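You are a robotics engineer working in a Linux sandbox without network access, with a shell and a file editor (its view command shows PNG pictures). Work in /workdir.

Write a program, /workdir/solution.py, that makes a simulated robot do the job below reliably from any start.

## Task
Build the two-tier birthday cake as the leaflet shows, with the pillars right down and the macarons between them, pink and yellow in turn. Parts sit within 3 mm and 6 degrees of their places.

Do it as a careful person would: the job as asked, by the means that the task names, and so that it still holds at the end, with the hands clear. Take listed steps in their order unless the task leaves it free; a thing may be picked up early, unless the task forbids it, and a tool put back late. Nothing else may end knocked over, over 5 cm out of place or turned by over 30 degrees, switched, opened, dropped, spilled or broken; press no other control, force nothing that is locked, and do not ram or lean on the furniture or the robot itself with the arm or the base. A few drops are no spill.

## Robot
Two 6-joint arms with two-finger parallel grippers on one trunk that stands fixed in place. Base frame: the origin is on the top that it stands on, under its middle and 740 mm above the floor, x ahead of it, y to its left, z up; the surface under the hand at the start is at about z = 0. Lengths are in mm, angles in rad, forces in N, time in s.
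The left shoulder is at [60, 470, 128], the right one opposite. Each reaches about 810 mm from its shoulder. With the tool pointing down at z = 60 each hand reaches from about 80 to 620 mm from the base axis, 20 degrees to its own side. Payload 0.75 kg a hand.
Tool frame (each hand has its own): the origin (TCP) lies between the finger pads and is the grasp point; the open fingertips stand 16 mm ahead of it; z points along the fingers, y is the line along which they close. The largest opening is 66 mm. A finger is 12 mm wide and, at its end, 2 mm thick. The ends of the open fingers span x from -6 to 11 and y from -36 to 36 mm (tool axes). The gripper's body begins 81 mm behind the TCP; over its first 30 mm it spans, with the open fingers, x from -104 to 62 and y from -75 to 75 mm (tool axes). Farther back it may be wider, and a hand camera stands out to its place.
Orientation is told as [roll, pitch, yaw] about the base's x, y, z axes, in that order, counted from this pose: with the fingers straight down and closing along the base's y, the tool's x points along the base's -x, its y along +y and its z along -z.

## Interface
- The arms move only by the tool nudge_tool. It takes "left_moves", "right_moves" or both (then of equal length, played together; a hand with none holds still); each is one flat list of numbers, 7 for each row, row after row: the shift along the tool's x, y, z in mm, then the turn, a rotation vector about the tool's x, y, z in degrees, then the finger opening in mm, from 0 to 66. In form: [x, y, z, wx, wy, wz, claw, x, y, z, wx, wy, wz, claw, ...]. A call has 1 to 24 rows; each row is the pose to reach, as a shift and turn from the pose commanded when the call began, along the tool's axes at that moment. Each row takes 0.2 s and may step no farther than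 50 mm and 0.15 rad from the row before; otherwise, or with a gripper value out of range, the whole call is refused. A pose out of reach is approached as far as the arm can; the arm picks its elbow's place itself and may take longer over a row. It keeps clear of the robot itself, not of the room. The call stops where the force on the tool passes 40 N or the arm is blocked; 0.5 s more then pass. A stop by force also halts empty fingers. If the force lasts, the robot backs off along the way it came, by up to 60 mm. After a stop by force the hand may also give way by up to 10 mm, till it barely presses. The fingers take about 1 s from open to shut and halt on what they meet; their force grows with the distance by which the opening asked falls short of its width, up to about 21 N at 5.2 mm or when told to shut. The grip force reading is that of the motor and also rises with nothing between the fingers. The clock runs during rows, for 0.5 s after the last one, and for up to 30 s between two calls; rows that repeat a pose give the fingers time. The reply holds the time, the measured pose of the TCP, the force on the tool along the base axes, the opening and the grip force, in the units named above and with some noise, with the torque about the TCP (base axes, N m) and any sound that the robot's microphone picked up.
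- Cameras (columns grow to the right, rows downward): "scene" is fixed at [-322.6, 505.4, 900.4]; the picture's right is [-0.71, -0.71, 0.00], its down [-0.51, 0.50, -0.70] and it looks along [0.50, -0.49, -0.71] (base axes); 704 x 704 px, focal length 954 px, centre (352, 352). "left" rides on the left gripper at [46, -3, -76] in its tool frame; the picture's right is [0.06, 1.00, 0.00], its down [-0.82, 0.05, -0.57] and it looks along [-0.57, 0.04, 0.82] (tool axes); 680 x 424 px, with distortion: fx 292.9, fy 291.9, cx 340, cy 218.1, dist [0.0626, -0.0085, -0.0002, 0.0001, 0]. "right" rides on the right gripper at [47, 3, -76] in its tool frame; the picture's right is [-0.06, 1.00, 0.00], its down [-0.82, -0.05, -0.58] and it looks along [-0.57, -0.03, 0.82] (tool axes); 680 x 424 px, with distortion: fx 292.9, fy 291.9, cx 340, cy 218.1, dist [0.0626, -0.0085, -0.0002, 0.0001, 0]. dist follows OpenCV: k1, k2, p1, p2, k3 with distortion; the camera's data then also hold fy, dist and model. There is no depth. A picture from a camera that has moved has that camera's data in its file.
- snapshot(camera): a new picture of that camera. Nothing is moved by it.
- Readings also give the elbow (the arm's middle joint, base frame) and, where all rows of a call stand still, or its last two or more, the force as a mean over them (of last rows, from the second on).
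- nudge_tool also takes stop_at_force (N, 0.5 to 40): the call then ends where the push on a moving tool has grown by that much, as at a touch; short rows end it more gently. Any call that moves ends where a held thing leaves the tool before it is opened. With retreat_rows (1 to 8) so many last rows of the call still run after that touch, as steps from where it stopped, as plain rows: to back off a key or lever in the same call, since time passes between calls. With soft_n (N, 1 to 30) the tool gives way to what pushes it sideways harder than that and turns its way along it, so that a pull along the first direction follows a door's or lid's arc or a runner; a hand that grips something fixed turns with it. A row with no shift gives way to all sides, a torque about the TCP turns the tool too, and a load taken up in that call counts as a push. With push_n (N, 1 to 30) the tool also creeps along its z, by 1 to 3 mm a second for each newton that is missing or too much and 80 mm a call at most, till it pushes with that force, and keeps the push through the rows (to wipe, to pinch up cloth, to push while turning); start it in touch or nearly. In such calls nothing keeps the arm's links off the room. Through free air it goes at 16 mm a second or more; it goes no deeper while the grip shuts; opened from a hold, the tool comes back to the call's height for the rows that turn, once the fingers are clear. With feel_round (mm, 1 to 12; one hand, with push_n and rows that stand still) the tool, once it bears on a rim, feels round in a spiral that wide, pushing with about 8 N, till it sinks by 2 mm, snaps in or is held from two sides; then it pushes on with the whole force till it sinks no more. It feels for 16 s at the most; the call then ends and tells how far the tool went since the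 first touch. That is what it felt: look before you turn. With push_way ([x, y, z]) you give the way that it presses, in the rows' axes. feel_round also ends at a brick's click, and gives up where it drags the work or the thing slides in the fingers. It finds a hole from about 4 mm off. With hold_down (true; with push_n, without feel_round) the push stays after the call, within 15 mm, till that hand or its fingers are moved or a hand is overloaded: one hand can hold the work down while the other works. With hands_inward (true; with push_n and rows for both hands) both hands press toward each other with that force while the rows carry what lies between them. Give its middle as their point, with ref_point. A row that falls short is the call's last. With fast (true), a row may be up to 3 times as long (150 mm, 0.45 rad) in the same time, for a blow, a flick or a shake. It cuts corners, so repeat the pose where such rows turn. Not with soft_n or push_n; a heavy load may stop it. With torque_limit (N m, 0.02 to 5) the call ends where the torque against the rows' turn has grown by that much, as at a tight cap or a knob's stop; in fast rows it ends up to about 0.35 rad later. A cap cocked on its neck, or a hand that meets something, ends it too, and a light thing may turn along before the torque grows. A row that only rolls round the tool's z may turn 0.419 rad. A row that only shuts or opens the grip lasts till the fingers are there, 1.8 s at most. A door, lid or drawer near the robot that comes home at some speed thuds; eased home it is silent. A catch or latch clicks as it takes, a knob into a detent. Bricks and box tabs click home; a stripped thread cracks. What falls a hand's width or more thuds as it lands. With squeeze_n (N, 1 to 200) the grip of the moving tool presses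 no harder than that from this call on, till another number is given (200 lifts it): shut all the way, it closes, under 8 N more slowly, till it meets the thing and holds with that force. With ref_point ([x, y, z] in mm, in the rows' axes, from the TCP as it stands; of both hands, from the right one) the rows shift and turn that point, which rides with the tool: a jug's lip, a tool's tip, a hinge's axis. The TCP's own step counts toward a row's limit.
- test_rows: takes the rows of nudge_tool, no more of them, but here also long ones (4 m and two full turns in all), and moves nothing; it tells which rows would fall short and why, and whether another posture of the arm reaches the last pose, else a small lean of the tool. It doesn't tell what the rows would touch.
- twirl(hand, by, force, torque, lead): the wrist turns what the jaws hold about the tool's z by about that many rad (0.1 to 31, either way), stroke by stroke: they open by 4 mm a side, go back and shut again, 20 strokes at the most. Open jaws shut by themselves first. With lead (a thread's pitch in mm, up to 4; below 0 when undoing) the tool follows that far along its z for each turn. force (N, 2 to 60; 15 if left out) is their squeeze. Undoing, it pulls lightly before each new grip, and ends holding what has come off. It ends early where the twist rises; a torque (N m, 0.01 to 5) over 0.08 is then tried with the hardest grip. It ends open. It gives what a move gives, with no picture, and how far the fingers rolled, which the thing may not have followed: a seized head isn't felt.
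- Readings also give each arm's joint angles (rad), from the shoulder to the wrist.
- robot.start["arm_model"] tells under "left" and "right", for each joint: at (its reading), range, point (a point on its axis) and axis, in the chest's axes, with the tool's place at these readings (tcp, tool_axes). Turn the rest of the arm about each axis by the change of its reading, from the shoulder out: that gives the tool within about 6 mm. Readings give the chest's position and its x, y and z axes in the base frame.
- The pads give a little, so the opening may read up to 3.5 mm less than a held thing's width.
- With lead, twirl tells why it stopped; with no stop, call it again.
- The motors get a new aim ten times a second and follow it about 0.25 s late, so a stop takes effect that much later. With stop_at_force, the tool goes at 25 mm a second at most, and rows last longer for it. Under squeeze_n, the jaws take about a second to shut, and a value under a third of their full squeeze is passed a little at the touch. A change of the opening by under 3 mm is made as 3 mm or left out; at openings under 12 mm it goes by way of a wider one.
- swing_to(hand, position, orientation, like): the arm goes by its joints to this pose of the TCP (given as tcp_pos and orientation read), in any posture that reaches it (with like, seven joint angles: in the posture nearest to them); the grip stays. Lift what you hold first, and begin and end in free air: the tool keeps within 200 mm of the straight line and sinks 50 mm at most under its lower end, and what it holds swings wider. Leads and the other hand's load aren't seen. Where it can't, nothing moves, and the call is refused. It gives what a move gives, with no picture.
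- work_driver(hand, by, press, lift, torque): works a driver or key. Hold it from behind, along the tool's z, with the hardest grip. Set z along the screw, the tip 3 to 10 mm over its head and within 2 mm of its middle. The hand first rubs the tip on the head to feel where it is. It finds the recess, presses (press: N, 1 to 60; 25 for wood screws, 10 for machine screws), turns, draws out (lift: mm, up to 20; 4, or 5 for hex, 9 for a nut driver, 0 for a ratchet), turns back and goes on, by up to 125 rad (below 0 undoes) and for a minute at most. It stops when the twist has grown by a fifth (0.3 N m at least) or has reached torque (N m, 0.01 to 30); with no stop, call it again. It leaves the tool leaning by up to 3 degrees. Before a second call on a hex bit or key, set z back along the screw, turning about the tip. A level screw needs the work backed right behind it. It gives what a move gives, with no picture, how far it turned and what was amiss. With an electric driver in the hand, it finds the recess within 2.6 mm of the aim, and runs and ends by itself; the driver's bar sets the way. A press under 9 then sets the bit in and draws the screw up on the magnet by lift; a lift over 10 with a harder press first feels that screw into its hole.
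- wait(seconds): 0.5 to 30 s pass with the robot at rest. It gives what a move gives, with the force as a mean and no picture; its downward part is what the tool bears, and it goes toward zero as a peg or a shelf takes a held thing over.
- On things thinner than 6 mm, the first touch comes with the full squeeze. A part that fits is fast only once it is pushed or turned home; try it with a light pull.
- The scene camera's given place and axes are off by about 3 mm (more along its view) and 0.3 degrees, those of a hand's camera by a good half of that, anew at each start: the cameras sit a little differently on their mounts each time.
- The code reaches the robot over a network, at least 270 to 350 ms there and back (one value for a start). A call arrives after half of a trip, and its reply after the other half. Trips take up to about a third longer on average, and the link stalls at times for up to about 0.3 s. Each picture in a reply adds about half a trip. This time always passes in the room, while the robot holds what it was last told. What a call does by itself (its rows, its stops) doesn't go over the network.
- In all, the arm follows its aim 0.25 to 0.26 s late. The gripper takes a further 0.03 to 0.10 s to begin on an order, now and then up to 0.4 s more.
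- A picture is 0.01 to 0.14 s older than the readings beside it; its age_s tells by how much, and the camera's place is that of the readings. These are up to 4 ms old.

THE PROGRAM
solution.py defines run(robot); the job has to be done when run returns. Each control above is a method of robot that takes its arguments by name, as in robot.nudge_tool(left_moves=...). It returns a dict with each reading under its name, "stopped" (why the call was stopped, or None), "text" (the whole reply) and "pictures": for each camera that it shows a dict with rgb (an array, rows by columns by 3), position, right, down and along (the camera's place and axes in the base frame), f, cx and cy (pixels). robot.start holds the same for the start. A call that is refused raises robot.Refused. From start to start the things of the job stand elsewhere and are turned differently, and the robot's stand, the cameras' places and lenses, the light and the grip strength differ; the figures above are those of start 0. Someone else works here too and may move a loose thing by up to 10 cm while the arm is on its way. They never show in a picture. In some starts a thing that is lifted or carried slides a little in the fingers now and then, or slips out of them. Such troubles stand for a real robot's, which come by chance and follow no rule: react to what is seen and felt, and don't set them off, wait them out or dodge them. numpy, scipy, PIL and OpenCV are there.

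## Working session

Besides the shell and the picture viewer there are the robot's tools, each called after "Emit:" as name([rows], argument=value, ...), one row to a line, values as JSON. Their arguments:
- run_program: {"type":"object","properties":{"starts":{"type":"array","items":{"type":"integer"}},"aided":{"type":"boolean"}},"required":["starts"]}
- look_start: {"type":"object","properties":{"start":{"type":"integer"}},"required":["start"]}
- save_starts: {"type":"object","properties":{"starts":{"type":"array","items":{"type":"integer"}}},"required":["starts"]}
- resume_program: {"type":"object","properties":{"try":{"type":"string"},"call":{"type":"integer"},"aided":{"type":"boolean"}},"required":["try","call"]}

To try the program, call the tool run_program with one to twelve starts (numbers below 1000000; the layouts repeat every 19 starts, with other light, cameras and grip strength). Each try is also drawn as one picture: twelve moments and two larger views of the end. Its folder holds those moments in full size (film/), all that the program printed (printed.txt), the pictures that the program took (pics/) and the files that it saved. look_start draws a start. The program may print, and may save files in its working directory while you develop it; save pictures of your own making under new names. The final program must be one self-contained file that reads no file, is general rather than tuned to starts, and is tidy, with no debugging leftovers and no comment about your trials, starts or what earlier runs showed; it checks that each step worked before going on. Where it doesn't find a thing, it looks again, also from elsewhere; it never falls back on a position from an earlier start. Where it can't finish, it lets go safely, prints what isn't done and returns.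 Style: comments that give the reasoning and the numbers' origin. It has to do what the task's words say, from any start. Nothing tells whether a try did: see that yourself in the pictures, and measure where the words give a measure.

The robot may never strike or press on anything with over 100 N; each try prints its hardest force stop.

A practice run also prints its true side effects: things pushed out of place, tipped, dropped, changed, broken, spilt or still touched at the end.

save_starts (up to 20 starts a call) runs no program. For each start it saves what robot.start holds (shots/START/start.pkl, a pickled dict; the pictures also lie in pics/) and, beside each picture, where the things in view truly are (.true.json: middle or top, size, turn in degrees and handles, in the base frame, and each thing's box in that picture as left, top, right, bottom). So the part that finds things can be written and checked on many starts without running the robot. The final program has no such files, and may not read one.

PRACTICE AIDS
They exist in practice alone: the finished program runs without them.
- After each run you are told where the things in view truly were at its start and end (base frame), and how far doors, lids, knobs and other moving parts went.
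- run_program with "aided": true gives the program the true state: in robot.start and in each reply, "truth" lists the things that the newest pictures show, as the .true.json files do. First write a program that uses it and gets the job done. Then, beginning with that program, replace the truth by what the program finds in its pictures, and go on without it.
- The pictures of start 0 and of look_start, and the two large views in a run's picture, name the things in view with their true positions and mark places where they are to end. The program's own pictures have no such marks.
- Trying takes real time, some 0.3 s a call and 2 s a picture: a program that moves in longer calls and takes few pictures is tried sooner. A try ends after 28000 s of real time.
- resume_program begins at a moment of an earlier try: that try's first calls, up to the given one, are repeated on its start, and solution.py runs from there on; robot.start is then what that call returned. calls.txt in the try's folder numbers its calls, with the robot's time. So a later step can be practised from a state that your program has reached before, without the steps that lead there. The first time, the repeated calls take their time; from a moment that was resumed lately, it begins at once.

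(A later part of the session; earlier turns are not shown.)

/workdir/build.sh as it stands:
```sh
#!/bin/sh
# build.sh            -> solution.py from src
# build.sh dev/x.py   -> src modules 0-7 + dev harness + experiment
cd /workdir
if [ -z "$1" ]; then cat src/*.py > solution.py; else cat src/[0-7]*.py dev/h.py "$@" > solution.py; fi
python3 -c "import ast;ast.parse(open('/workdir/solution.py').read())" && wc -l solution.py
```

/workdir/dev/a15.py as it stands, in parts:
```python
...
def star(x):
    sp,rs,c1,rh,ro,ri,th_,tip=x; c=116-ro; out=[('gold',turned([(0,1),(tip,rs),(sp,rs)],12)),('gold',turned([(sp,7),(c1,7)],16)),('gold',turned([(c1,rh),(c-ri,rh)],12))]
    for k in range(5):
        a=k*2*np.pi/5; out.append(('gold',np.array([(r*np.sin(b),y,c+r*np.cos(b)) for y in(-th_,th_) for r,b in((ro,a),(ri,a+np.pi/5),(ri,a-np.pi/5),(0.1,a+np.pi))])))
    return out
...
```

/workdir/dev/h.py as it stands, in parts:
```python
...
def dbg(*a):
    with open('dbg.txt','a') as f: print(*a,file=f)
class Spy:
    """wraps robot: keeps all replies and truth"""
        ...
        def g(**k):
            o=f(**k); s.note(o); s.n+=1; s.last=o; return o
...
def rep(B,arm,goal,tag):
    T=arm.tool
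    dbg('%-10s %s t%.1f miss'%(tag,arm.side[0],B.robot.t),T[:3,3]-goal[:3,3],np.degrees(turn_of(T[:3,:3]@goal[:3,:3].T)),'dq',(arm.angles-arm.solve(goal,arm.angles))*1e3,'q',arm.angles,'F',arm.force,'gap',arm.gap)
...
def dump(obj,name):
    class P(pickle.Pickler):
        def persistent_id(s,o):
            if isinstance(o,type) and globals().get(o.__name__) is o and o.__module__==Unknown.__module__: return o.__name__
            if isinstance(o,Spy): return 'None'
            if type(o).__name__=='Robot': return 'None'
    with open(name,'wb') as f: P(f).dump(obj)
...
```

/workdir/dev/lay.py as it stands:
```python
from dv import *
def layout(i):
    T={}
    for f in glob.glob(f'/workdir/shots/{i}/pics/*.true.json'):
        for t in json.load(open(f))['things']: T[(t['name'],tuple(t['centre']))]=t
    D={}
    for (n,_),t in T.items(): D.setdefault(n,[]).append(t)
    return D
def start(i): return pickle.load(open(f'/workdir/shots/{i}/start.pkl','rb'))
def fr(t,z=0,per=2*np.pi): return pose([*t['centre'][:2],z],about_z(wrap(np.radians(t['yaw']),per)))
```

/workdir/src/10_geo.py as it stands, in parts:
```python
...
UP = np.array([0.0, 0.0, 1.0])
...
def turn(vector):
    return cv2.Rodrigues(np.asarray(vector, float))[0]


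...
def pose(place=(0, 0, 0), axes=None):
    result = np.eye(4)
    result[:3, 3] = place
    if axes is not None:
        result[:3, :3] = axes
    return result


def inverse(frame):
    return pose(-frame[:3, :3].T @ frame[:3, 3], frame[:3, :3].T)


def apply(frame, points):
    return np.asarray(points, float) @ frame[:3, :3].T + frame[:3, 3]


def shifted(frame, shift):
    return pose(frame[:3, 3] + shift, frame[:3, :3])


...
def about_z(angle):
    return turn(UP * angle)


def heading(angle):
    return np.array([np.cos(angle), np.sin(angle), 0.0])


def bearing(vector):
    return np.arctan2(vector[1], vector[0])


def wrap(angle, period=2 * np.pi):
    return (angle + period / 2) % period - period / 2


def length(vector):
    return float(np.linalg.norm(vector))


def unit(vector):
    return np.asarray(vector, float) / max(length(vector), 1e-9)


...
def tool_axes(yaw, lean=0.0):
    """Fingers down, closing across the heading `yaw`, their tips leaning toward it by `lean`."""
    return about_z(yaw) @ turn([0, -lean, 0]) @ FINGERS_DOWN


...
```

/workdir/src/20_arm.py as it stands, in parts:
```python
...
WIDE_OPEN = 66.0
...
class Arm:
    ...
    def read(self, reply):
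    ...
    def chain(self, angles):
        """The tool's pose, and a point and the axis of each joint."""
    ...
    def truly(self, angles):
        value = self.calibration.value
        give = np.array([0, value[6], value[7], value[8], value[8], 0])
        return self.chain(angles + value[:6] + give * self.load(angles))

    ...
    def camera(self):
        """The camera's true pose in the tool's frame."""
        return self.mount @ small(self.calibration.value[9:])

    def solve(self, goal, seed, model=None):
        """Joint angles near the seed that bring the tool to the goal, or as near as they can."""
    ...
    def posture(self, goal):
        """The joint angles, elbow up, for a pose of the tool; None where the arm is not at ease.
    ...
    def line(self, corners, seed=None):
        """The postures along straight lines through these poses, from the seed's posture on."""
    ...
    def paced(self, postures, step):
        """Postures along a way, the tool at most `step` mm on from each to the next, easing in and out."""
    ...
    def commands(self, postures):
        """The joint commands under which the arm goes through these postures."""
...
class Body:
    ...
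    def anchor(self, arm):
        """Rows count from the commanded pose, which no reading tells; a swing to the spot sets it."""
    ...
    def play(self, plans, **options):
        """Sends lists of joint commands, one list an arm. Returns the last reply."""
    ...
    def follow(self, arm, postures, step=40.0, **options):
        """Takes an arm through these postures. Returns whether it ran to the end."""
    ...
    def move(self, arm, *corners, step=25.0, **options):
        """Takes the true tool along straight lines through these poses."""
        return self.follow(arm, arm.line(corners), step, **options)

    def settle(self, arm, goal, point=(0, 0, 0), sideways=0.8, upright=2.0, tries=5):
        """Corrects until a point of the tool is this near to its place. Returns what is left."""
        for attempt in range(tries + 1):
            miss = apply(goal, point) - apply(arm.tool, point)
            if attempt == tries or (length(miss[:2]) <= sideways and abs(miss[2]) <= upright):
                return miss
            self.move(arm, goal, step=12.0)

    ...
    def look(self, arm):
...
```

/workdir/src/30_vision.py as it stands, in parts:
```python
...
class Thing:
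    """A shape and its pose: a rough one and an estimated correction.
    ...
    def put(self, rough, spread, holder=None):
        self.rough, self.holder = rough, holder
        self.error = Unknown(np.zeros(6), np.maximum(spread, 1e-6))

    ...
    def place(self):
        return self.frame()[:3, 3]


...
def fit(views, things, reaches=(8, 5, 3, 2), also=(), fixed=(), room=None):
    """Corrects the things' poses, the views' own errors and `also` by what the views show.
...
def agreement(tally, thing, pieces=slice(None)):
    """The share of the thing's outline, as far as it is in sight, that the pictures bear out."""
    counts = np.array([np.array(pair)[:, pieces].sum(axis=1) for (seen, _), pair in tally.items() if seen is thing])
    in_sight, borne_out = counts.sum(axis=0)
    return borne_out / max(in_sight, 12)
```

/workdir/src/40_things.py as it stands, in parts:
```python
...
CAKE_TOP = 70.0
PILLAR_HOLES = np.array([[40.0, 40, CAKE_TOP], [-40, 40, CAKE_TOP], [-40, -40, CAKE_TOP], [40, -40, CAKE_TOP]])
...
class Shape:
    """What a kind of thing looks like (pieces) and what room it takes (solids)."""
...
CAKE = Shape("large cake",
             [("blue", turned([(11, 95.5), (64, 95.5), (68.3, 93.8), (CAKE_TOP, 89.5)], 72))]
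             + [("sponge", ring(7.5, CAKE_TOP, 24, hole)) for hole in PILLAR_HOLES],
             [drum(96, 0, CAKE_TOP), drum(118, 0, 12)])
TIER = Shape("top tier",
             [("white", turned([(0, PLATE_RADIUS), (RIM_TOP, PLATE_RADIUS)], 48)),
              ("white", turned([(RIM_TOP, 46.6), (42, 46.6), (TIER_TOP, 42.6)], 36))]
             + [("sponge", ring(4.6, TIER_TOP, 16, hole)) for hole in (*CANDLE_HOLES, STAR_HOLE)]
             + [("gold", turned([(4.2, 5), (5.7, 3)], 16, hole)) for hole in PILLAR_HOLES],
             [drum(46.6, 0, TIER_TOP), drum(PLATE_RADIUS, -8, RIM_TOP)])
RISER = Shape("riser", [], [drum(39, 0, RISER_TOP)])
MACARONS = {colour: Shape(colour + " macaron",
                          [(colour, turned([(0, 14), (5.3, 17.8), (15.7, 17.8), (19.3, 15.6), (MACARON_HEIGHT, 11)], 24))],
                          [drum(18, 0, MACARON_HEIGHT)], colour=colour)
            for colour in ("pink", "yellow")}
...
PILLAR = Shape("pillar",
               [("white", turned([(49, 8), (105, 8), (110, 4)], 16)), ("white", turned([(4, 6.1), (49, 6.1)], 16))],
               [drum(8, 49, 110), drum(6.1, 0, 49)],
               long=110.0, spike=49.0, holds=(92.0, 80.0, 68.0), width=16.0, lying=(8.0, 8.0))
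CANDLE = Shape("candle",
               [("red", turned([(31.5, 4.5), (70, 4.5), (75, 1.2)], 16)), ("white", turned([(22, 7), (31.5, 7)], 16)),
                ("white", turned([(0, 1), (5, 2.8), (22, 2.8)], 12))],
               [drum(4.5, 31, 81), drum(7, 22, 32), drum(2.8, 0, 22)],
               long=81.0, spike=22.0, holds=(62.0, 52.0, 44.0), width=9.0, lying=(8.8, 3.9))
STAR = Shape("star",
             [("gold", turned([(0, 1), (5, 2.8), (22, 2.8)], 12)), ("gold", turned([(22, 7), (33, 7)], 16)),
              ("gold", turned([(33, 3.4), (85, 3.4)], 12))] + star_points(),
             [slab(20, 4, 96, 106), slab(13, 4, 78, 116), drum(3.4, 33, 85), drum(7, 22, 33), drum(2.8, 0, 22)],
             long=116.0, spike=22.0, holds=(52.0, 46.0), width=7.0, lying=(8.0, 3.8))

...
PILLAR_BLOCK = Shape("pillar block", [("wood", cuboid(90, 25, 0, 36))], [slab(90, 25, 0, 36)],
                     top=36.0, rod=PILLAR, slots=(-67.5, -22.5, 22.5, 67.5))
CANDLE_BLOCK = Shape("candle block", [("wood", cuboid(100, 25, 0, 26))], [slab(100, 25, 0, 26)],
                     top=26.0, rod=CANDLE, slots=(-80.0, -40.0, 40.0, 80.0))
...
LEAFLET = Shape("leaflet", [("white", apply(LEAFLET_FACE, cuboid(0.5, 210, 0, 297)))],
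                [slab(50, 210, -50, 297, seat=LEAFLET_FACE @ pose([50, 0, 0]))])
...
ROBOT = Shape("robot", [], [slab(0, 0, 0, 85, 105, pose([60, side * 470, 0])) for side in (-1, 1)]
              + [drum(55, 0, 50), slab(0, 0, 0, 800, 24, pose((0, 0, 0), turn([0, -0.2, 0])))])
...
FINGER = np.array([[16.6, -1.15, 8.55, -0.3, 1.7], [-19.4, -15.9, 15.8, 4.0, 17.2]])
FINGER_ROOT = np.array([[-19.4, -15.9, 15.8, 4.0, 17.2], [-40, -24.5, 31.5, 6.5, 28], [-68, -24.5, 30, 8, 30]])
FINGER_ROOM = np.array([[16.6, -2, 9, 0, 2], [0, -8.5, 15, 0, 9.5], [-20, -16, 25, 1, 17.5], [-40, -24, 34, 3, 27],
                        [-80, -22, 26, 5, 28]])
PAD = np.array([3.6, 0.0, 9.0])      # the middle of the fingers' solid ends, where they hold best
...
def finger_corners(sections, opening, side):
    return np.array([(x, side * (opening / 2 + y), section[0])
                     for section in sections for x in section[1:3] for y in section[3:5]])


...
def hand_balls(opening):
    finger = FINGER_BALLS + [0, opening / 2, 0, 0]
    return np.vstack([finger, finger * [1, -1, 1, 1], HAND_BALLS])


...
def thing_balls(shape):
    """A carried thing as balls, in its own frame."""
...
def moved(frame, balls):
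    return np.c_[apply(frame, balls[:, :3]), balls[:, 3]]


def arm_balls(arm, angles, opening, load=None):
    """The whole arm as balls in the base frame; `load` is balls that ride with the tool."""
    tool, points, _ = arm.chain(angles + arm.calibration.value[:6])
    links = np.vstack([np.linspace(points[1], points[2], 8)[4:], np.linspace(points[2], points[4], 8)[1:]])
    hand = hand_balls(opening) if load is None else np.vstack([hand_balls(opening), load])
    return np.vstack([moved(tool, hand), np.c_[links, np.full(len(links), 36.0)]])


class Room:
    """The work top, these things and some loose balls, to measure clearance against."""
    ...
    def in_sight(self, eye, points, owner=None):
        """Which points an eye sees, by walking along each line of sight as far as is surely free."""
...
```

View /workdir/v/a.png

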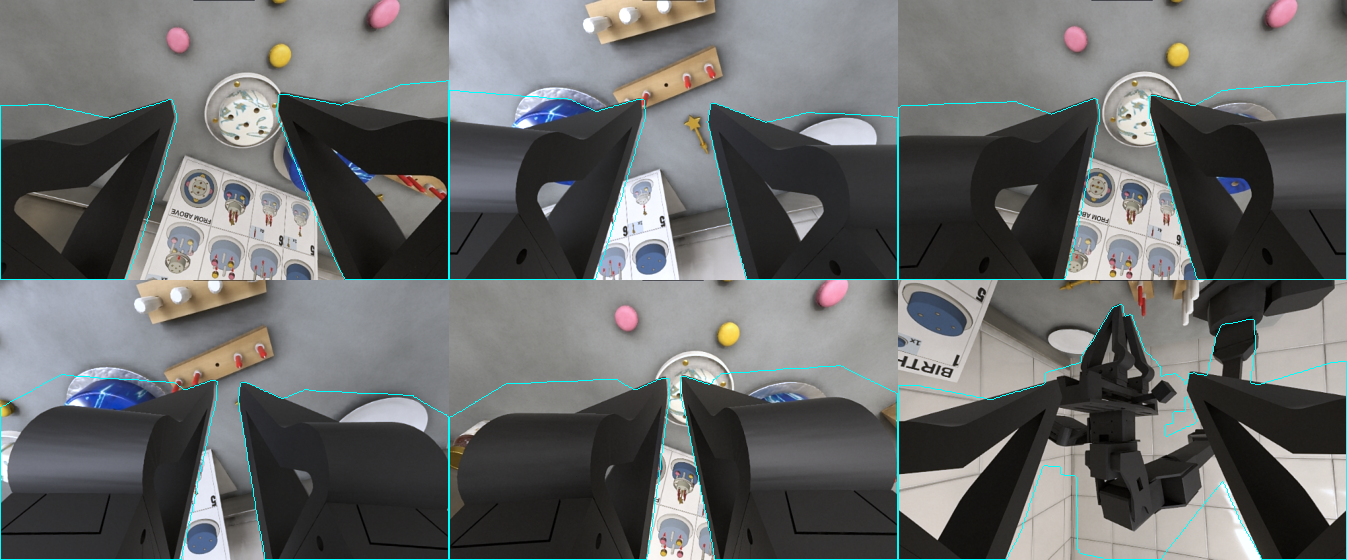

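```bash
cd /workdir && sed -i 's/\[-40, -24.5, 31.5, 6.5, 28\], \[-68, -24.5, 30, 8, 30\]/[-40, -24.5, 24.5, 6.5, 29], [-68, -24.5, 28, 8, 30]/' src/40_things.py && cat > src/50_moves.py <<'EOF'
# ------------------------------------------------------------------------------------------------
# Getting about and looking, among the things that are known
# ------------------------------------------------------------------------------------------------

TRAVEL_GAP = 22.0         # fast moves cut corners by up to a centimetre
SIGHT_PIXEL = (340, 125)  # a spot of a hand's picture that the open fingers leave a wide field around


class Trouble(Exception):
    """A step did not work out; the message says how."""


def aimed(arm, target, distance, yaw, lean, pixel=SIGHT_PIXEL):
    """The tool's pose from which its camera has the target at this distance and pixel."""
    axes = tool_axes(yaw, lean)
    ray = unit([(pixel[0] - 340) / 292, (pixel[1] - 218) / 292, 1])
    return pose(target - axes @ apply(arm.camera, ray * distance), axes)


def backed(tool, way):
    return tool @ pose([0, 0, -way])


def coarse(balls):
    """Fewer and larger balls that still hold a hand's fingers."""
    fine = balls[:, 3] < 2
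    return np.vstack([balls[fine][::7] + [0, 0, 0, 5], balls[~fine]])


class Scene(Body):
    """The arms among the things."""

    def __init__(self, robot):
        super().__init__(robot)
        self.things = [Thing(ROBOT, np.eye(4))]

    def room(self, without=(), balls=None):
        """What stands about; what a hand holds counts as part of that arm."""
        return Room([thing for thing in self.things if thing not in without and not thing.holder], balls)

    def balls(self, arm, angles=None):
        load = moved(arm.held.local, thing_balls(arm.held.shape)) if arm.held else None
        return arm_balls(arm, arm.angles if angles is None else angles, max(arm.gap, arm.opening), load)

    def rest_posture(self, arm):
        """High on the arm's own side, out of the other's way."""
        side = np.sign(arm.shoulder[1])
        return arm.posture(pose([215, side * 350, 290], tool_axes(-side * 0.6, 0.15)))

    def route(self, arm, goal, room):
        """Postures that lead to the goal clear of the room: directly, or with the shoulder raised."""
        start = arm.angles
        ends = [room.gap(self.balls(arm, angles)) for angles in (start, goal)]
        raises = sorted(itertools.product((0, 0.15, 0.3, 0.55), repeat=2), key=sum)
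        for detour, (first, last) in itertools.product(([], [self.rest_posture(arm)]), raises):
            way = [start, start - np.eye(6)[1] * first, *detour, goal - np.eye(6)[1] * last, goal]
            postures = arm.paced(way, 16.0)
            # Near both ends the way cannot be freer than the ends themselves are.
            steps = np.arange(len(postures))
            needs = np.minimum(TRAVEL_GAP, np.minimum(ends[0] + 2.0 * steps, ends[1] + 2.0 * steps[::-1] - 2) - 1.5)
            order = np.argsort(steps % 4, kind="stable")
            if all(room.gap(self.balls(arm, postures[k])) >= needs[k] for k in order):
                return way
        return None

    def travel(self, arm, goal, step=40.0):
        """Takes an arm to a pose or a posture, sending the other one to rest if that is in the way."""
        if goal.ndim == 2:
            seed = arm.posture(goal)
            goal = arm.solve(goal, arm.angles if seed is None else seed)
        other = self.other(arm)
        room = self.room(balls=coarse(self.balls(other)))
        way = self.route(arm, goal, room) if room.gap(self.balls(arm, goal)) > 0 else None
        if way is None and np.abs(other.angles - self.rest_posture(other)).max() > 0.1:
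            aside = self.route(other, self.rest_posture(other), self.room(balls=coarse(self.balls(arm))))
            if aside:
                self.follow(other, aside)
                way = self.route(arm, goal, self.room(balls=coarse(self.balls(other))))
        if way is None:
            raise Trouble(f"the {arm.side} arm has no free way")
        if not self.follow(arm, way, step) or length(arm.tool[:3, 3] - arm.truly(goal)[0][:3, 3]) > 25:
            self.anchor(arm)
            raise Trouble(f"the {arm.side} arm was held up on its way")

    def rest(self, arm):
        if np.abs(arm.angles - self.rest_posture(arm)).max() > 0.1:
            self.travel(arm, self.rest_posture(arm))

    def post(self, arm, targets, liking, distances=(190, 240, 300), busy=None):
        """The posture that sees the targets and is liked best by `liking(line of sight)`.

        `busy` is balls that the other arm will take up meanwhile.
        """
        targets = np.atleast_2d(targets)
        choices = []
        for distance, yaw, lean in itertools.product(distances, np.radians(range(-180, 180, 15)), (0, 0.2, 0.4, 0.6, 0.8)):
            tool = aimed(arm, targets[0], distance, yaw, lean)
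            angles = arm.posture(tool)
            if angles is not None:
                eye = apply(tool, arm.camera[:3, 3])
                effort = 0.15 * np.abs(angles - arm.angles).max() + 0.004 * distance + 0.2 * abs(angles[3])
                choices.append((effort - liking(unit(targets[0] - eye)), angles, eye))
        room = self.room(balls=busy)
        for _, angles, eye in sorted(choices, key=lambda choice: choice[0]):
            if room.gap(self.balls(arm, angles)) > TRAVEL_GAP + 6 and room.in_sight(eye, targets).all():
                sight = np.linspace(targets[0], eye, 30)[1:]
                if busy is None or (cdist(sight, busy[:, :3]) - busy[:, 3]).min() > 0:
                    return angles
        return None

    def observe(self, arms, things, reaches=(8, 5, 3, 2), fixed=(), also=()):
        """Takes a picture with each of these arms and fits the things to them."""
        views = [self.look(arm) for arm in arms]
        return views, self.refit(views, things, reaches, fixed, also)

    def refit(self, views, things, reaches, fixed=(), also=()):
        return fit(views, things, reaches, also, fixed, Room(self.things))


EOF
cat > src/55_grips.py <<'EOF'
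# ------------------------------------------------------------------------------------------------
# Choosing how to hold a rod: pillar, candle or star
# ------------------------------------------------------------------------------------------------

HOVER = 14.0          # a rod's tip stays this far over the cake while its pose is measured
STAND_OFF = 45.0      # the fingers come in, and go out, along their own line for this way
PLAY = 9.0            # how much wider than a rod the fingers open next to other things
ENOUGH_GAP = 10.0     # more clearance than this earns a grip nothing more


def grips_of(shape):
    """The tool's poses in a rod's frame at which the fingers meet nothing but the stretch they hold."""
    room = Room([Thing(shape, pose(1000 * UP))])
    spins = range(0, 180, 45) if shape is STAR else (0,)
    grips = []
    for height, spin, lean in itertools.product(shape.holds, spins, (-60, -45, 0, 15, 30, 45, 58, 75, 90)):
        axes = tool_axes(np.radians(spin), np.radians(lean))
        grip = pose(UP * height - axes @ PAD, axes)
        if room.gap(moved(shifted(grip, 1000 * UP), hand_balls(shape.width + 4))) > 1.2:
            grips.append(grip)
    return grips


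def spun(shape, frame):
    """The frames in which the rod is the same as in this one."""
    return [frame @ pose(axes=about_z(spin)) for spin in np.radians(range(0, 360, 180 if shape is STAR else 15))]


def is_lying(frame):
    return frame[2, 2] < 0.5


def ease(arm, room, stations):
    """How well an arm fits at (tool pose, opening) stations: their least clearance, less its strain."""
    postures = []
    for tool, _ in stations:
        postures.append(arm.posture(tool))
        if postures[-1] is None or np.abs(postures[-1] - postures[0]).max() > 0.9:
            return -np.inf
    gap = ENOUGH_GAP
    for angles, (_, opening) in zip(postures, stations):
        gap = min(gap, room.gap(arm_balls(arm, angles, opening)))
        if gap < 1.0:
            return -np.inf
    # Small moves come out coarse near the straight wrist, and with the wrist rolled far round.
    return gap - 6 * max(0.0, 0.7 - min(angles[4] for angles in postures)) - 0.5 * abs(postures[0][3])


def pick_pose(frame, grip):
    """The tool's pose for a grip, drawn back where the fingers would go into the work top."""
    tool = frame @ grip
    lowest = apply(tool, finger_corners(FINGER_ROOM[:1], 20, 1))[:, 2].min()
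    return backed(tool, max(0.0, 0.5 - lowest) / max(-tool[2, 2], 0.3))


def best_pick(arm, room, shape, frame, grip):
    choices = [(-np.inf, None)]
    for turned_frame in spun(shape, frame):
        tool = pick_pose(turned_frame, grip)
        if is_lying(frame):
            if abs(tool[2, 1]) < 0.13 and tool[2, 2] < -0.6:
                # The fingers' ends are meant to reach the work top, so they are judged higher up.
                stations = [(shifted(tool, 7 * UP), shape.width + 16), (backed(tool, STAND_OFF), WIDE_OPEN)]
                choices.append((ease(arm, room, stations) + 4 * tool[2, 2] ** 2 - 2, turned_frame))
        else:
            stations = [(tool, shape.width + 16), (backed(tool, STAND_OFF), shape.width + 16),
                        (shifted(tool, UP * (shape.spike + 20)), shape.width)]
            choices.append((ease(arm, room, stations), turned_frame))
    return max(choices, key=lambda choice: choice[0])


def best_setting(arm, room, shape, seat, grip):
    choices = [(-np.inf, None)]
    for frame in spun(shape, seat):
        tool, rise = frame @ grip, shape.spike + HOVER
        stations = [(shifted(tool, UP * rise), shape.width + 2), (tool, shape.width + PLAY),
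                    (backed(tool, STAND_OFF), shape.width + PLAY), (shifted(tool, UP * rise / 2), shape.width + 2)]
        choices.append((ease(arm, room, stations), frame))
    return max(choices, key=lambda choice: choice[0])


def firmness(shape, grip):
    """A rod is steered best when it is held low, and seen by the hand's camera at a small lean."""
    lean = np.arctan2(-grip[2, 0], -grip[2, 2])
    return -1.5 * abs(lean - 0.5) - 0.02 * (apply(grip, PAD)[2] - shape.spike)


def hands_apart(shape, giving, taking):
    """The least clearance between two hands that hold the same rod, each opening in its turn."""
    gaps = []
    for giver, taker in ((0, 16), (PLAY, 0)):
        one, other = moved(giving, hand_balls(shape.width + giver)), moved(taking, hand_balls(shape.width + taker))
        gaps.append((cdist(one[:, :3], other[:, :3]) - one[:, 3:] - other[:, 3]).min())
    return min(gaps)


def best_meeting(giver, taker, room, shape, giving, taking):
    """Where in the air two arms can both hold a rod, as (ease, the giver's pose, the taker's pose)."""
    best = (-np.inf, None, None)
    for turned_grip in (frame @ taking for frame in spun(shape, np.eye(4))[::1 if shape is STAR else 3]):
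        apart = hands_apart(shape, giving, turned_grip)
        if apart < 3 or giving[:3, 2] @ turned_grip[:3, 2] > 0.35:
            continue
        # Both hands lean alike, each toward its own shoulder.
        across = unit(turned_grip[:3, 2] - giving[:3, 2]) * np.sign(giver.shoulder[1])
        up = -unit(turned_grip[:3, 2] + giving[:3, 2] - 1e-3 * UP)
        level = pose(apply(giving, PAD), np.transpose([np.cross(across, up), across, up]))
        for x, z, tip in itertools.product((170, 230, 290), (230, 290, 350), (-0.6, 0, 0.6)):
            frame = pose([x, 0, z], turn([0, tip, 0])) @ inverse(level)
            first, second = frame @ giving, frame @ turned_grip
            score = min(apart, 6) - 6 - z / 100 + ease(giver, room, [(first, 30), (backed(first, STAND_OFF), 30)])
            if score > best[0]:
                score += ease(taker, room, [(second, 30), (backed(second, STAND_OFF + 20), WIDE_OPEN)]) - ENOUGH_GAP
                score += min(room.gap(moved(frame, thing_balls(shape))) - 35, 0)
                best = max(best, (score, first, second), key=lambda choice: choice[0])
    return best


EOF
cat > dev/w.py <<'EOF'
# ---- dev: world from truth, calibration
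def from_truth(S,T):
    fr=lambda t,z=0,per=2*np.pi: pose([*t['centre'][:2],z],about_z(wrap(np.radians(t['yaw']),per)))
    S.cake=Thing(CAKE,fr(T['large blue cake'][0],0,np.pi/2),[3,3,0,0,0,.02])
    S.tier=Thing(TIER,fr(T['small white cake'][0],50,np.pi/2),[3,3,0,0,0,.02]); S.riser=Thing(RISER,fr(T['small white cake'][0]))
    S.pillars=[Thing(PILLAR,fr(t,4)) for t in T['white cake pillar']]; S.candles=[Thing(CANDLE,fr(t,4)) for t in T['red candle']]
    S.blocks=[Thing(sh,pose([*np.mean([r.place for r in rods],0)[:2],0],rods[0].rough[:3,:3])) for sh,rods in((PILLAR_BLOCK,S.pillars),(CANDLE_BLOCK,S.candles))]
    S.macarons=[Thing(MACARONS[c],fr(t)) for c in MACARONS for t in T.get(c+' macaron',[])]
    S.things+=[S.cake,S.tier,S.riser,*S.pillars,*S.candles,*S.blocks,*S.macarons,Thing(LEAFLET,pose([S.cake.place[0]+185,0,0]))]
    if 'gold star topper' in T:
        t=T['gold star topper'][0]; A=about_z(np.radians(t['yaw']))@turn([np.radians(92),0,0]); S.star=Thing(STAR,pose(np.array(t['centre'])-A[:,2]*58,A)); S.things.append(S.star)
EOF
cat > dev/a20.py <<'EOF'
from lay import *
import time
exec(open('/workdir/dev/w.py').read())
for sh in (PILLAR,CANDLE,STAR): print(sh.name,[(round(apply(g,PAD)[2]),round(np.degrees(bearing(g[:3,1]))-90),round(np.degrees(np.arctan2(-g[2,0],-g[2,2])))) for g in grips_of(sh)])
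class Rb: start=start(3)
S=Scene(Rb); from_truth(S,layout(3))
t=time.time(); room=S.room([S.candles[0]]); print([round(best_pick(S.left,room,CANDLE,S.candles[0].rough,g)[0],1) for g in grips_of(CANDLE)],time.time()-t)
t=time.time(); room=S.room([S.star]); print([round(best_pick(S.left,room,STAR,S.star.rough,g)[0],1) for g in grips_of(STAR)],time.time()-t)
G=grips_of(CANDLE); t=time.time()
for a in G[:8]: print([round(max(hands_apart(CANDLE,a,f@b) for f in spun(CANDLE,np.eye(4))[::3] ),1) for b in G[-6:]])
print(time.time()-t); t=time.time(); print(best_meeting(S.left,S.right,room,CANDLE,G[3],G[-2]),time.time()-t)
EOF
cd dev && python3 a20.py
```

```text
pillar [(92, 0, -60), (92, 0, -45), (92, 0, 0), (92, 0, 15), (92, 0, 30), (92, 0, 45), (92, 0, 58), (92, 0, 75), (92, 0, 90), (80, 0, -60), (80, 0, -45), (80, 0, 0), (80, 0, 15), (80, 0, 30), (80, 0, 45), (80, 0, 58), (80, 0, 75), (80, 0, 90), (68, 0, -60), (68, 0, -45), (68, 0, 0), (68, 0, 15), (68, 0, 30), (68, 0, 45), (68, 0, 58), (68, 0, 75), (68, 0, 90)]
candle [(62, 0, -60), (62, 0, -45), (62, 0, 0), (62, 0, 15), (62, 0, 30), (62, 0, 45), (62, 0, 58), (62, 0, 75), (62, 0, 90), (52, 0, -60), (52, 0, -45), (52, 0, 0), (52, 0, 15), (52, 0, 30), (52, 0, 45), (52, 0, 58), (52, 0, 75), (52, 0, 90), (44, 0, -60), (44, 0, -45), (44, 0, 0), (44, 0, 15), (44, 0, 30), (44, 0, 45), (44, 0, 58), (44, 0, 75), (44, 0, 90)]
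star [(52, 0, -60), (52, 0, -45), (52, 0, 0), (52, 0, 15), (52, 0, 30), (52, 0, 45), (52, 0, 58), (52, 0, 75), (52, 0, 90), (52, 45, 75), (52, 45, 90), (52, 90, -60), (52, 90, 58), (52, 90, 75), (52, 90, 90), (52, -225, 75), (52, -225, 90), (46, 0, -60), (46, 0, -45), (46, 0, 0), (46, 0, 15), (46, 0, 30), (46, 0, 45), (46, 0, 58), (46, 0, 75), (46, 0, 90), (46, 45, -60), (46, 45, 58), (46, 45, 75), (46, 45, 90), (46, 90, -60), (46, 90, 45), (46, 90, 58), (46, 90, 75), (46, 90, 90), (46, -225, -60), (46, -225, 58), (46, -225, 75), (46, -225, 90)]
[np.float64(9.9), np.float64(9.9), np.float64(10.0), np.float64(9.9), np.float64(9.9), np.float64(9.9), np.float64(9.9), np.float64(9.7), np.float64(4.1), np.float64(9.9), np.float64(9.8), np.float64(10.0), np.float64(9.9), np.float64(9.8), np.float64(9.8), np.float64(9.9), np.float64(9.7), -inf, np.float64(2.0), np.float64(9.8), np.float64(10.0), np.float64(9.9), np.float64(9.8), np.float64(9.8), np.float64(9.9), np.float64(9.7), -inf] 1.1849300861358643
[-inf, -inf, -inf, -inf, -inf, -inf, -inf, -inf, -inf, -inf, -inf, np.float64(6.5), -inf, np.float64(4.9), np.float64(9.1), -inf, -inf, -inf, -inf, -inf, -inf, -inf, -inf, -inf, -inf, -inf, -inf, -inf, -inf, -inf, np.float64(6.5), -inf, -inf, np.float64(8.7), np.float64(9.1), -inf, -inf, -inf, -inf] 0.027245759963989258
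[np.float64(-3.1), np.float64(-0.6), np.float64(-0.9), np.float64(-1.1), np.float64(-1.0), np.float64(-0.2)]
[np.float64(-13.3), np.float64(-8.6), np.float64(-0.5), np.float64(-0.8), np.float64(-0.6), np.float64(-0.1)]
[np.float64(-50.8), np.float64(-54.9), np.float64(-35.7), np.float64(-18.4), np.float64(-0.6), np.float64(-0.2)]
[np.float64(-30.4), np.float64(-37.2), np.float64(-35.8), np.float64(-28.7), np.float64(-0.8), np.float64(0.8)]
[np.float64(-45.9), np.float64(-45.2), np.float64(-42.0), np.float64(-11.7), np.float64(-1.0), np.float64(0.3)]
[np.float64(-34.6), np.float64(-44.5), np.float64(-10.7), np.float64(-0.9), np.float64(-0.7), np.float64(0.0)]
[np.float64(-17.4), np.float64(-19.9), np.float64(-0.5), np.float64(-1.0), np.float64(-1.0), np.float64(-0.0)]
[np.float64(-4.2), np.float64(-0.9), np.float64(-1.2), np.float64(-1.3), np.float64(-0.6), np.float64(0.4)]
1.1870734691619873
(-inf, None, None) 0.024599790573120117
```

```bash
cd /workdir && sed -i 's/holds=(62.0, 52.0, 44.0)/holds=(67.0, 55.0, 43.0)/; s/holds=(52.0, 46.0)/holds=(68.0, 55.0, 44.0)/' src/40_things.py && cd dev && python3 - <<'EOF'
s=open('a20.py').read()
s=s[:s.index("t=time.time(); room=S.room([S.candles[0]])")].replace("for sh in (PILLAR,CANDLE,STAR): print","for sh in (): print")+'''
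room=S.room()
nm=lambda g:(round(apply(g,PAD)[2]),round(np.degrees(bearing(g[:3,1]))-90),round(np.degrees(np.arctan2(-g[2,0],-g[2,2]))))
for sh in (CANDLE,STAR):
    G=grips_of(sh); Bs=[g for g in G if nm(g)[0]<45 and abs(nm(g)[2])>=45 and nm(g)[1] in(0,90)]; print([nm(b) for b in Bs])
    for a in G:
        if nm(a)[0]>60 and (sh is CANDLE or nm(a)[1]==90): print(nm(a),[round(float(max(hands_apart(sh,a,f@b) for f in spun(sh,np.eye(4))[::3 if sh is CANDLE else 1] )),1) for b in Bs])
G={nm(g):g for g in grips_of(CANDLE)}
t=time.time(); print(best_meeting(S.left,S.right,room,CANDLE,G[67,0,58],G[43,0,75]),time.time()-t)
'''
open('a20.py','w').write(s)
EOF
python3 a20.py
```

```text
[(43, 0, -60), (43, 0, -45), (43, 0, 45), (43, 0, 58), (43, 0, 75), (43, 0, 90)]
(67, 0, -60) [-0.5, -1.2, -1.1, -0.7, 1.9, 5.0]
(67, 0, -45) [-1.1, -0.9, -0.9, -1.0, 3.0, 5.1]
(67, 0, 0) [-0.0, -7.2, -33.7, -23.0, 2.1, 5.4]
(67, 0, 15) [-0.4, -0.9, -34.4, -32.6, 1.5, 5.8]
(67, 0, 30) [-0.5, -0.0, -39.1, -8.4, 3.0, 5.8]
(67, 0, 45) [-1.4, -1.0, -8.7, -1.1, 3.0, 5.1]
(67, 0, 58) [-0.5, -1.1, -1.0, -0.7, 2.1, 5.1]
(67, 0, 75) [-0.7, -0.9, -1.1, -0.5, 2.7, 5.5]
(67, 0, 90) [-0.2, -1.2, -1.4, -0.7, 2.7, 6.5]
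[(44, 0, -60), (44, 0, -45), (44, 0, 45), (44, 0, 58), (44, 0, 75), (44, 0, 90), (44, 90, -60), (44, 90, -45), (44, 90, 45), (44, 90, 58), (44, 90, 75), (44, 90, 90)]
(-inf, None, None) 0.025051355361938477
```

```bash
cd /workdir && sed -i 's/holds=(68.0, 55.0, 44.0)/holds=(98.0, 56.0, 46.0)/' src/40_things.py && sed -i 's/spins = range(0, 180, 45) if shape is STAR else (0,)/spins = (0, 90) if shape is STAR else (0,)/' src/55_grips.py && cat > src/70_skills.py <<'EOF'
# ------------------------------------------------------------------------------------------------
# Handling
# ------------------------------------------------------------------------------------------------

IN_HAND = np.r_[2.5, 0.6, 2.5, 0.02, 0.06, 0.02]       # in the tool's axes: the pads centre a thing in y


def loosened(thing, shift, sink=0.0, tilt=0.0, spin=0.0):
    """Keeps the pose, but doubts it by so much (mm, rad; in the thing's own axes)."""
    thing.put(thing.local, [shift, shift, sink, tilt, tilt, spin], thing.holder)
    return thing


class Builder(Scene):
    def learn_fingers(self, arm):
        """The fingers' ends are in each picture; they tell how the camera sits against them."""
        view = self.look(arm)
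        view.blocked[:] = 0
        ends = Shape("fingers", [("black", finger_corners(FINGER, arm.gap, side)) for side in (-1, 1)], [])
        fingers = Thing(ends, np.eye(4), [0.3, 0.05, 0.3, 0, 0, 0], arm)
        return agreement(fit([view], [fingers], (10, 6, 3, 2), [arm.calibration]), fingers)

    def calibrate(self):
        """Each arm views the large cake with its wrist turned this way and that."""
        views = []
        for arm in self.arms:
            self.learn_fingers(arm)
            toward = bearing(self.cake.place - arm.shoulder)
            for swing, tilt in ((0, 0.8), (-1.2, 0.6), (1.2, 0.6), (0, 0.3), (0.6, 0.5), (-0.6, 1.0)):
                wanted = heading(toward + swing) * np.sin(tilt) - UP * np.cos(tilt)
                angles = self.post(arm, self.cake.place + UP * (CAKE_TOP + 5), lambda sight: 12 * sight @ wanted, (230, 280))
                if angles is not None:
                    self.travel(arm, angles)
                    views.append(self.look(arm))
        loosened(self.cake, 10, spin=0.1)
        return views, fit(views, [self.cake], (24, 12, 8, 5, 3, 2), [arm.calibration for arm in self.arms])

    def hold(self, arm, thing, frame=None):
        """From now on the thing rides with this hand."""
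        local = inverse(arm.tool) @ (thing.frame() if frame is None else frame)
        thing.put(local, 1.0, arm)
        # It slides and turns about the pads, not about its own origin.
        lever = np.eye(6)
        lever[:3, 3:] = -np.cross(np.eye(3), local[:3, 3] - PAD)
        axes = np.kron(np.eye(2), local[:3, :3].T)
        thing.error.cov = axes @ lever @ np.diag(IN_HAND ** 2) @ lever.T @ axes.T
        arm.held = thing

    def let_go(self, arm, opening):
        thing, frame = arm.held, arm.held.frame()
        self.grip(arm, opening)
        thing.put(frame, 1.0)
        arm.held = None


EOF
cat > dev/e5.py <<'EOF'
def run(robot):
    R=Spy(robot); S=Builder(R); V={}
    try: body(R,S,V)
    finally: dump((S,V,R.truth),'log.pkl')
def tru(R,S,name,near):
    R.snapshot(camera='scene'); T=R.truth.get(name,[]); t=min(T,key=lambda t:length(np.array(t['centre'])-near)); return t['centre'],t['tilt'],t['foot_top_z']
def body(R,S,V):
    L,Rt=S.left,S.right; from_truth(S,R.truth)
    L.gain=128/np.array([135,125,101.]); Rt.gain=128/np.array([150,142,121.])
    for a in S.arms: S.anchor(a)
    V['cal'],ta=S.calibrate(); dbg('cake',S.cake.place,agreement(ta,S.cake))
    for a in S.arms: dbg(np.degrees(a.calibration.value[:6]),a.calibration.value[6:9]*1e3,a.calibration.value[9:12],np.degrees(a.calibration.value[12:]))
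    dump(S,'cal.pkl'); dbg('CAL calls',R.n,R.t)
    for n,k in enumerate((3,2)):
        rod=S.pillars[3-n]; seat=S.cake.frame()@pose(PILLAR_HOLES[k]-UP*PILLAR.spike); room=S.room([rod])
        ch=[]
        for g in grips_of(PILLAR):
            p,f=best_pick(L,room,PILLAR,rod.frame(),g)
            if p>0:
                s,f2=best_setting(L,room,PILLAR,seat,g); ch.append((min(p,s)+firmness(PILLAR,g),g,f,f2))
        sc,g,f,seat=max(ch,key=lambda c:c[0]); dbg('grip',sc,apply(g,PAD),np.degrees(np.arctan2(-g[2,0],-g[2,2])))
        rod.put(f,1); L.opening=32; S.travel(L,backed(f@g,STAND_OFF))
        for way in (STAND_OFF,12):
            S.move(L,backed(rod.frame()@g,way)); loosened(rod,3,1,.01); vs,ta=S.observe([L],[rod]); V.setdefault('pick',[]).append((vs,rod.frame())); dbg('rod',rod.place,agreement(ta,rod),np.degrees(rod.error.value[3:]))
        tool=rod.frame()@g; S.move(L,tool,step=10); rep(S,L,tool,'at'); S.settle(L,tool); rep(S,L,tool,'settled')
        S.grip(L,0); rep(S,L,tool,'shut'); dbg(R.last['left_gripper_force']); S.hold(L,rod)
        S.move(L,shifted(L.tool,UP*55),step=12); rep(S,L,tool,'lifted')
        vs,ta=S.observe([L],[rod]); V.setdefault('held',[]).append((vs,rod.local)); dbg('in hand',rod.error.value[:3],np.degrees(rod.error.value[3:]),agreement(ta,rod))
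        hole=apply(seat,UP*PILLAR.spike)
        hov=shifted(seat,UP*(PILLAR.spike+HOVER))@inverse(rod.local); S.travel(L,hov)
        own=heading(bearing(L.tool[:3,2]))
        busy=coarse(np.vstack([S.balls(L),S.balls(L,L.solve(seat@inverse(rod.local),L.angles))]))
        q=S.post(Rt,[hole+UP*6,hole+UP*60],lambda s:2*abs(np.cross(s,own)[2])-2*abs(s[2]+.55),busy=busy+[0,0,0,0]) 
        if q is None: q=S.post(Rt,[hole+UP*6,hole+UP*60],lambda s:2*abs(np.cross(s,own)[2])-2*abs(s[2]+.55),busy=busy[busy[:,2]>hole[2]+40])
        S.travel(Rt,q)
        def see(tag):
            old=S.cake.frame(); loosened(S.cake,1.5,0,0,.01); S.hold(L,rod); vs,ta=S.observe([L,Rt],[S.cake,rod]); F=rod.frame(vs); V.setdefault('ins',[]).append((vs,F,S.cake.frame()))
            rel=inverse(S.cake.frame())@F
            dbg(tag,'tip-hole',rel[:3,3]-PILLAR_HOLES[k],'axis',np.degrees(rel[:2,2]),'slip',rod.error.value[:3],np.degrees(rod.error.value[3:]),'agree %.2f %.2f'%(agreement(ta,rod),agreement(ta,S.cake)),'cake',S.cake.place,'verr',vs[0].error.value[:3],vs[1].error.value[:3],'true',[(t['centre'],t['tilt']) for t in R.truth['white cake pillar'] if length(np.array(t['centre'][:2])-hole[:2])<20])
            S.hold(L,rod,F); return S.cake.frame()@inverse(old)
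        seat=see('hover')@seat
        at=lambda h: shifted(seat,UP*(PILLAR.spike+h))@inverse(rod.local)
        S.move(L,at(4),step=8); dbg(S.settle(L,at(4),rod.local[:3,3])); seat=see('near')@seat; dbg(S.settle(L,at(4),rod.local[:3,3]))
        g0=at(0)
        for h in ((-3,-8,-16,-26,-36,-44,-49,-53,-57,-61) if n==0 else (-6,-30,-52,-56)):
            G=shifted(g0,UP*h); plan,L.way=L.commands(L.paced(L.line([G]),6)); r=S.play({L:plan}); rep(S,L,G,'h%d'%h); dbg('    cmd-read',L.chain(L.command)[0][:3,3]-L.read_pose[:3,3],r['stopped'],r['text'][-80:].replace('\n',' ') if 'click' in r['text'] else '')
            if h in(-26,-49,-61,-56): see('in')
        S.move(L,L.tool); S.let_go(L,25); S.move(L,backed(L.tool,STAND_OFF)); vs=[S.look(L),S.look(Rt)]; V.setdefault('end',[]).append(vs); dbg([(t['centre'],t['tilt'],t['foot_top_z']) for t in R.truth['white cake pillar']],R.truth['large blue cake'])
        rod.put(seat,1)
EOF
./build.sh dev/w.py dev/e5.py
```

```text
1294 solution.py
```

Emit:
run_program(starts=[3], aided=true)

```text
start 3: the program ran to its end; ended at 177 s after 103 calls; force stops 0; side effects: none; picture: runs/009_start3/film.png
truly, at the start (base frame, mm): large blue cake middle [328.0, 19.0, 35.0], turned -87.0 degrees; white cake pillar middle [191.0, 356.0, 59.0], turned -99.0 degrees; white cake pillar middle [184.0, 312.0, 59.0], turned -99.0 degrees; white cake pillar middle [176.0, 267.0, 59.0], turned -99.0 degrees; white cake pillar middle [169.0, 223.0, 59.0], turned -99.0 degrees; pink macaron middle [94.0, -97.0, 11.0], turned -152.0 degrees; yellow macaron middle [136.0, -255.0, 11.0], turned -123.0 degrees; pink macaron middle [268.0, -364.0, 11.0], turned -86.0 degrees; yellow macaron middle [210.0, -200.0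, 11.0], turned -115.0 degrees; small white cake middle [315.0, -212.0, 69.0], turned -92.0 degrees; red candle middle [290.0, 344.0, 45.0], turned -90.0 degrees; red candle middle [291.0, 304.0, 45.0], turned -90.0 degrees; red candle middle [291.0, 224.0, 45.0], turned -90.0 degrees; red candle middle [291.0, 184.0, 45.0], turned -90.0 degrees; gold star topper middle [433.0, 282.0, 6.0], turned -87.0 degrees; steel riser ring middle [315.0, -212.0, 25.0], turned -92.0 degrees
truly, at the end (base frame, mm): large blue cake middle [328.0, 19.0, 35.0], turned -87.0 degrees; white cake pillar middle [191.0, 356.0, 59.0], turned -100.0 degrees; white cake pillar middle [183.0, 311.0, 59.0], turned -100.0 degrees; white cake pillar middle [290.0, -22.0, 67.0], turned 36.0 degrees; white cake pillar middle [369.0, -19.0, 67.0], turned 62.0 degrees; pink macaron middle [94.0, -97.0, 11.0], turned -152.0 degrees; yellow macaron middle [136.0, -255.0, 11.0], turned -123.0 degrees; pink macaron middle [268.0, -364.0, 11.0], turned -86.0 degrees; yellow macaron middle [210.0, -200.0, 11.0], turned -115.0 degrees; small white cake middle [315.0, -212.0, 69.0], turned -92.0 degrees; red candle middle [290.0, 344.0, 45.0], turned -90.0 degrees; red candle middle [291.0, 304.0, 45.0], turned -90.0 degrees; red candle middle [291.0, 224.0, 45.0], turned -90.0 degrees; red candle middle [291.0, 184.0, 45.0], turned -90.0 degrees; gold star topper middle [433.0, 282.0, 6.0], turned -87.0 degrees; steel riser ring middle [315.0, -212.0, 25.0], turned -92.0 degrees
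```

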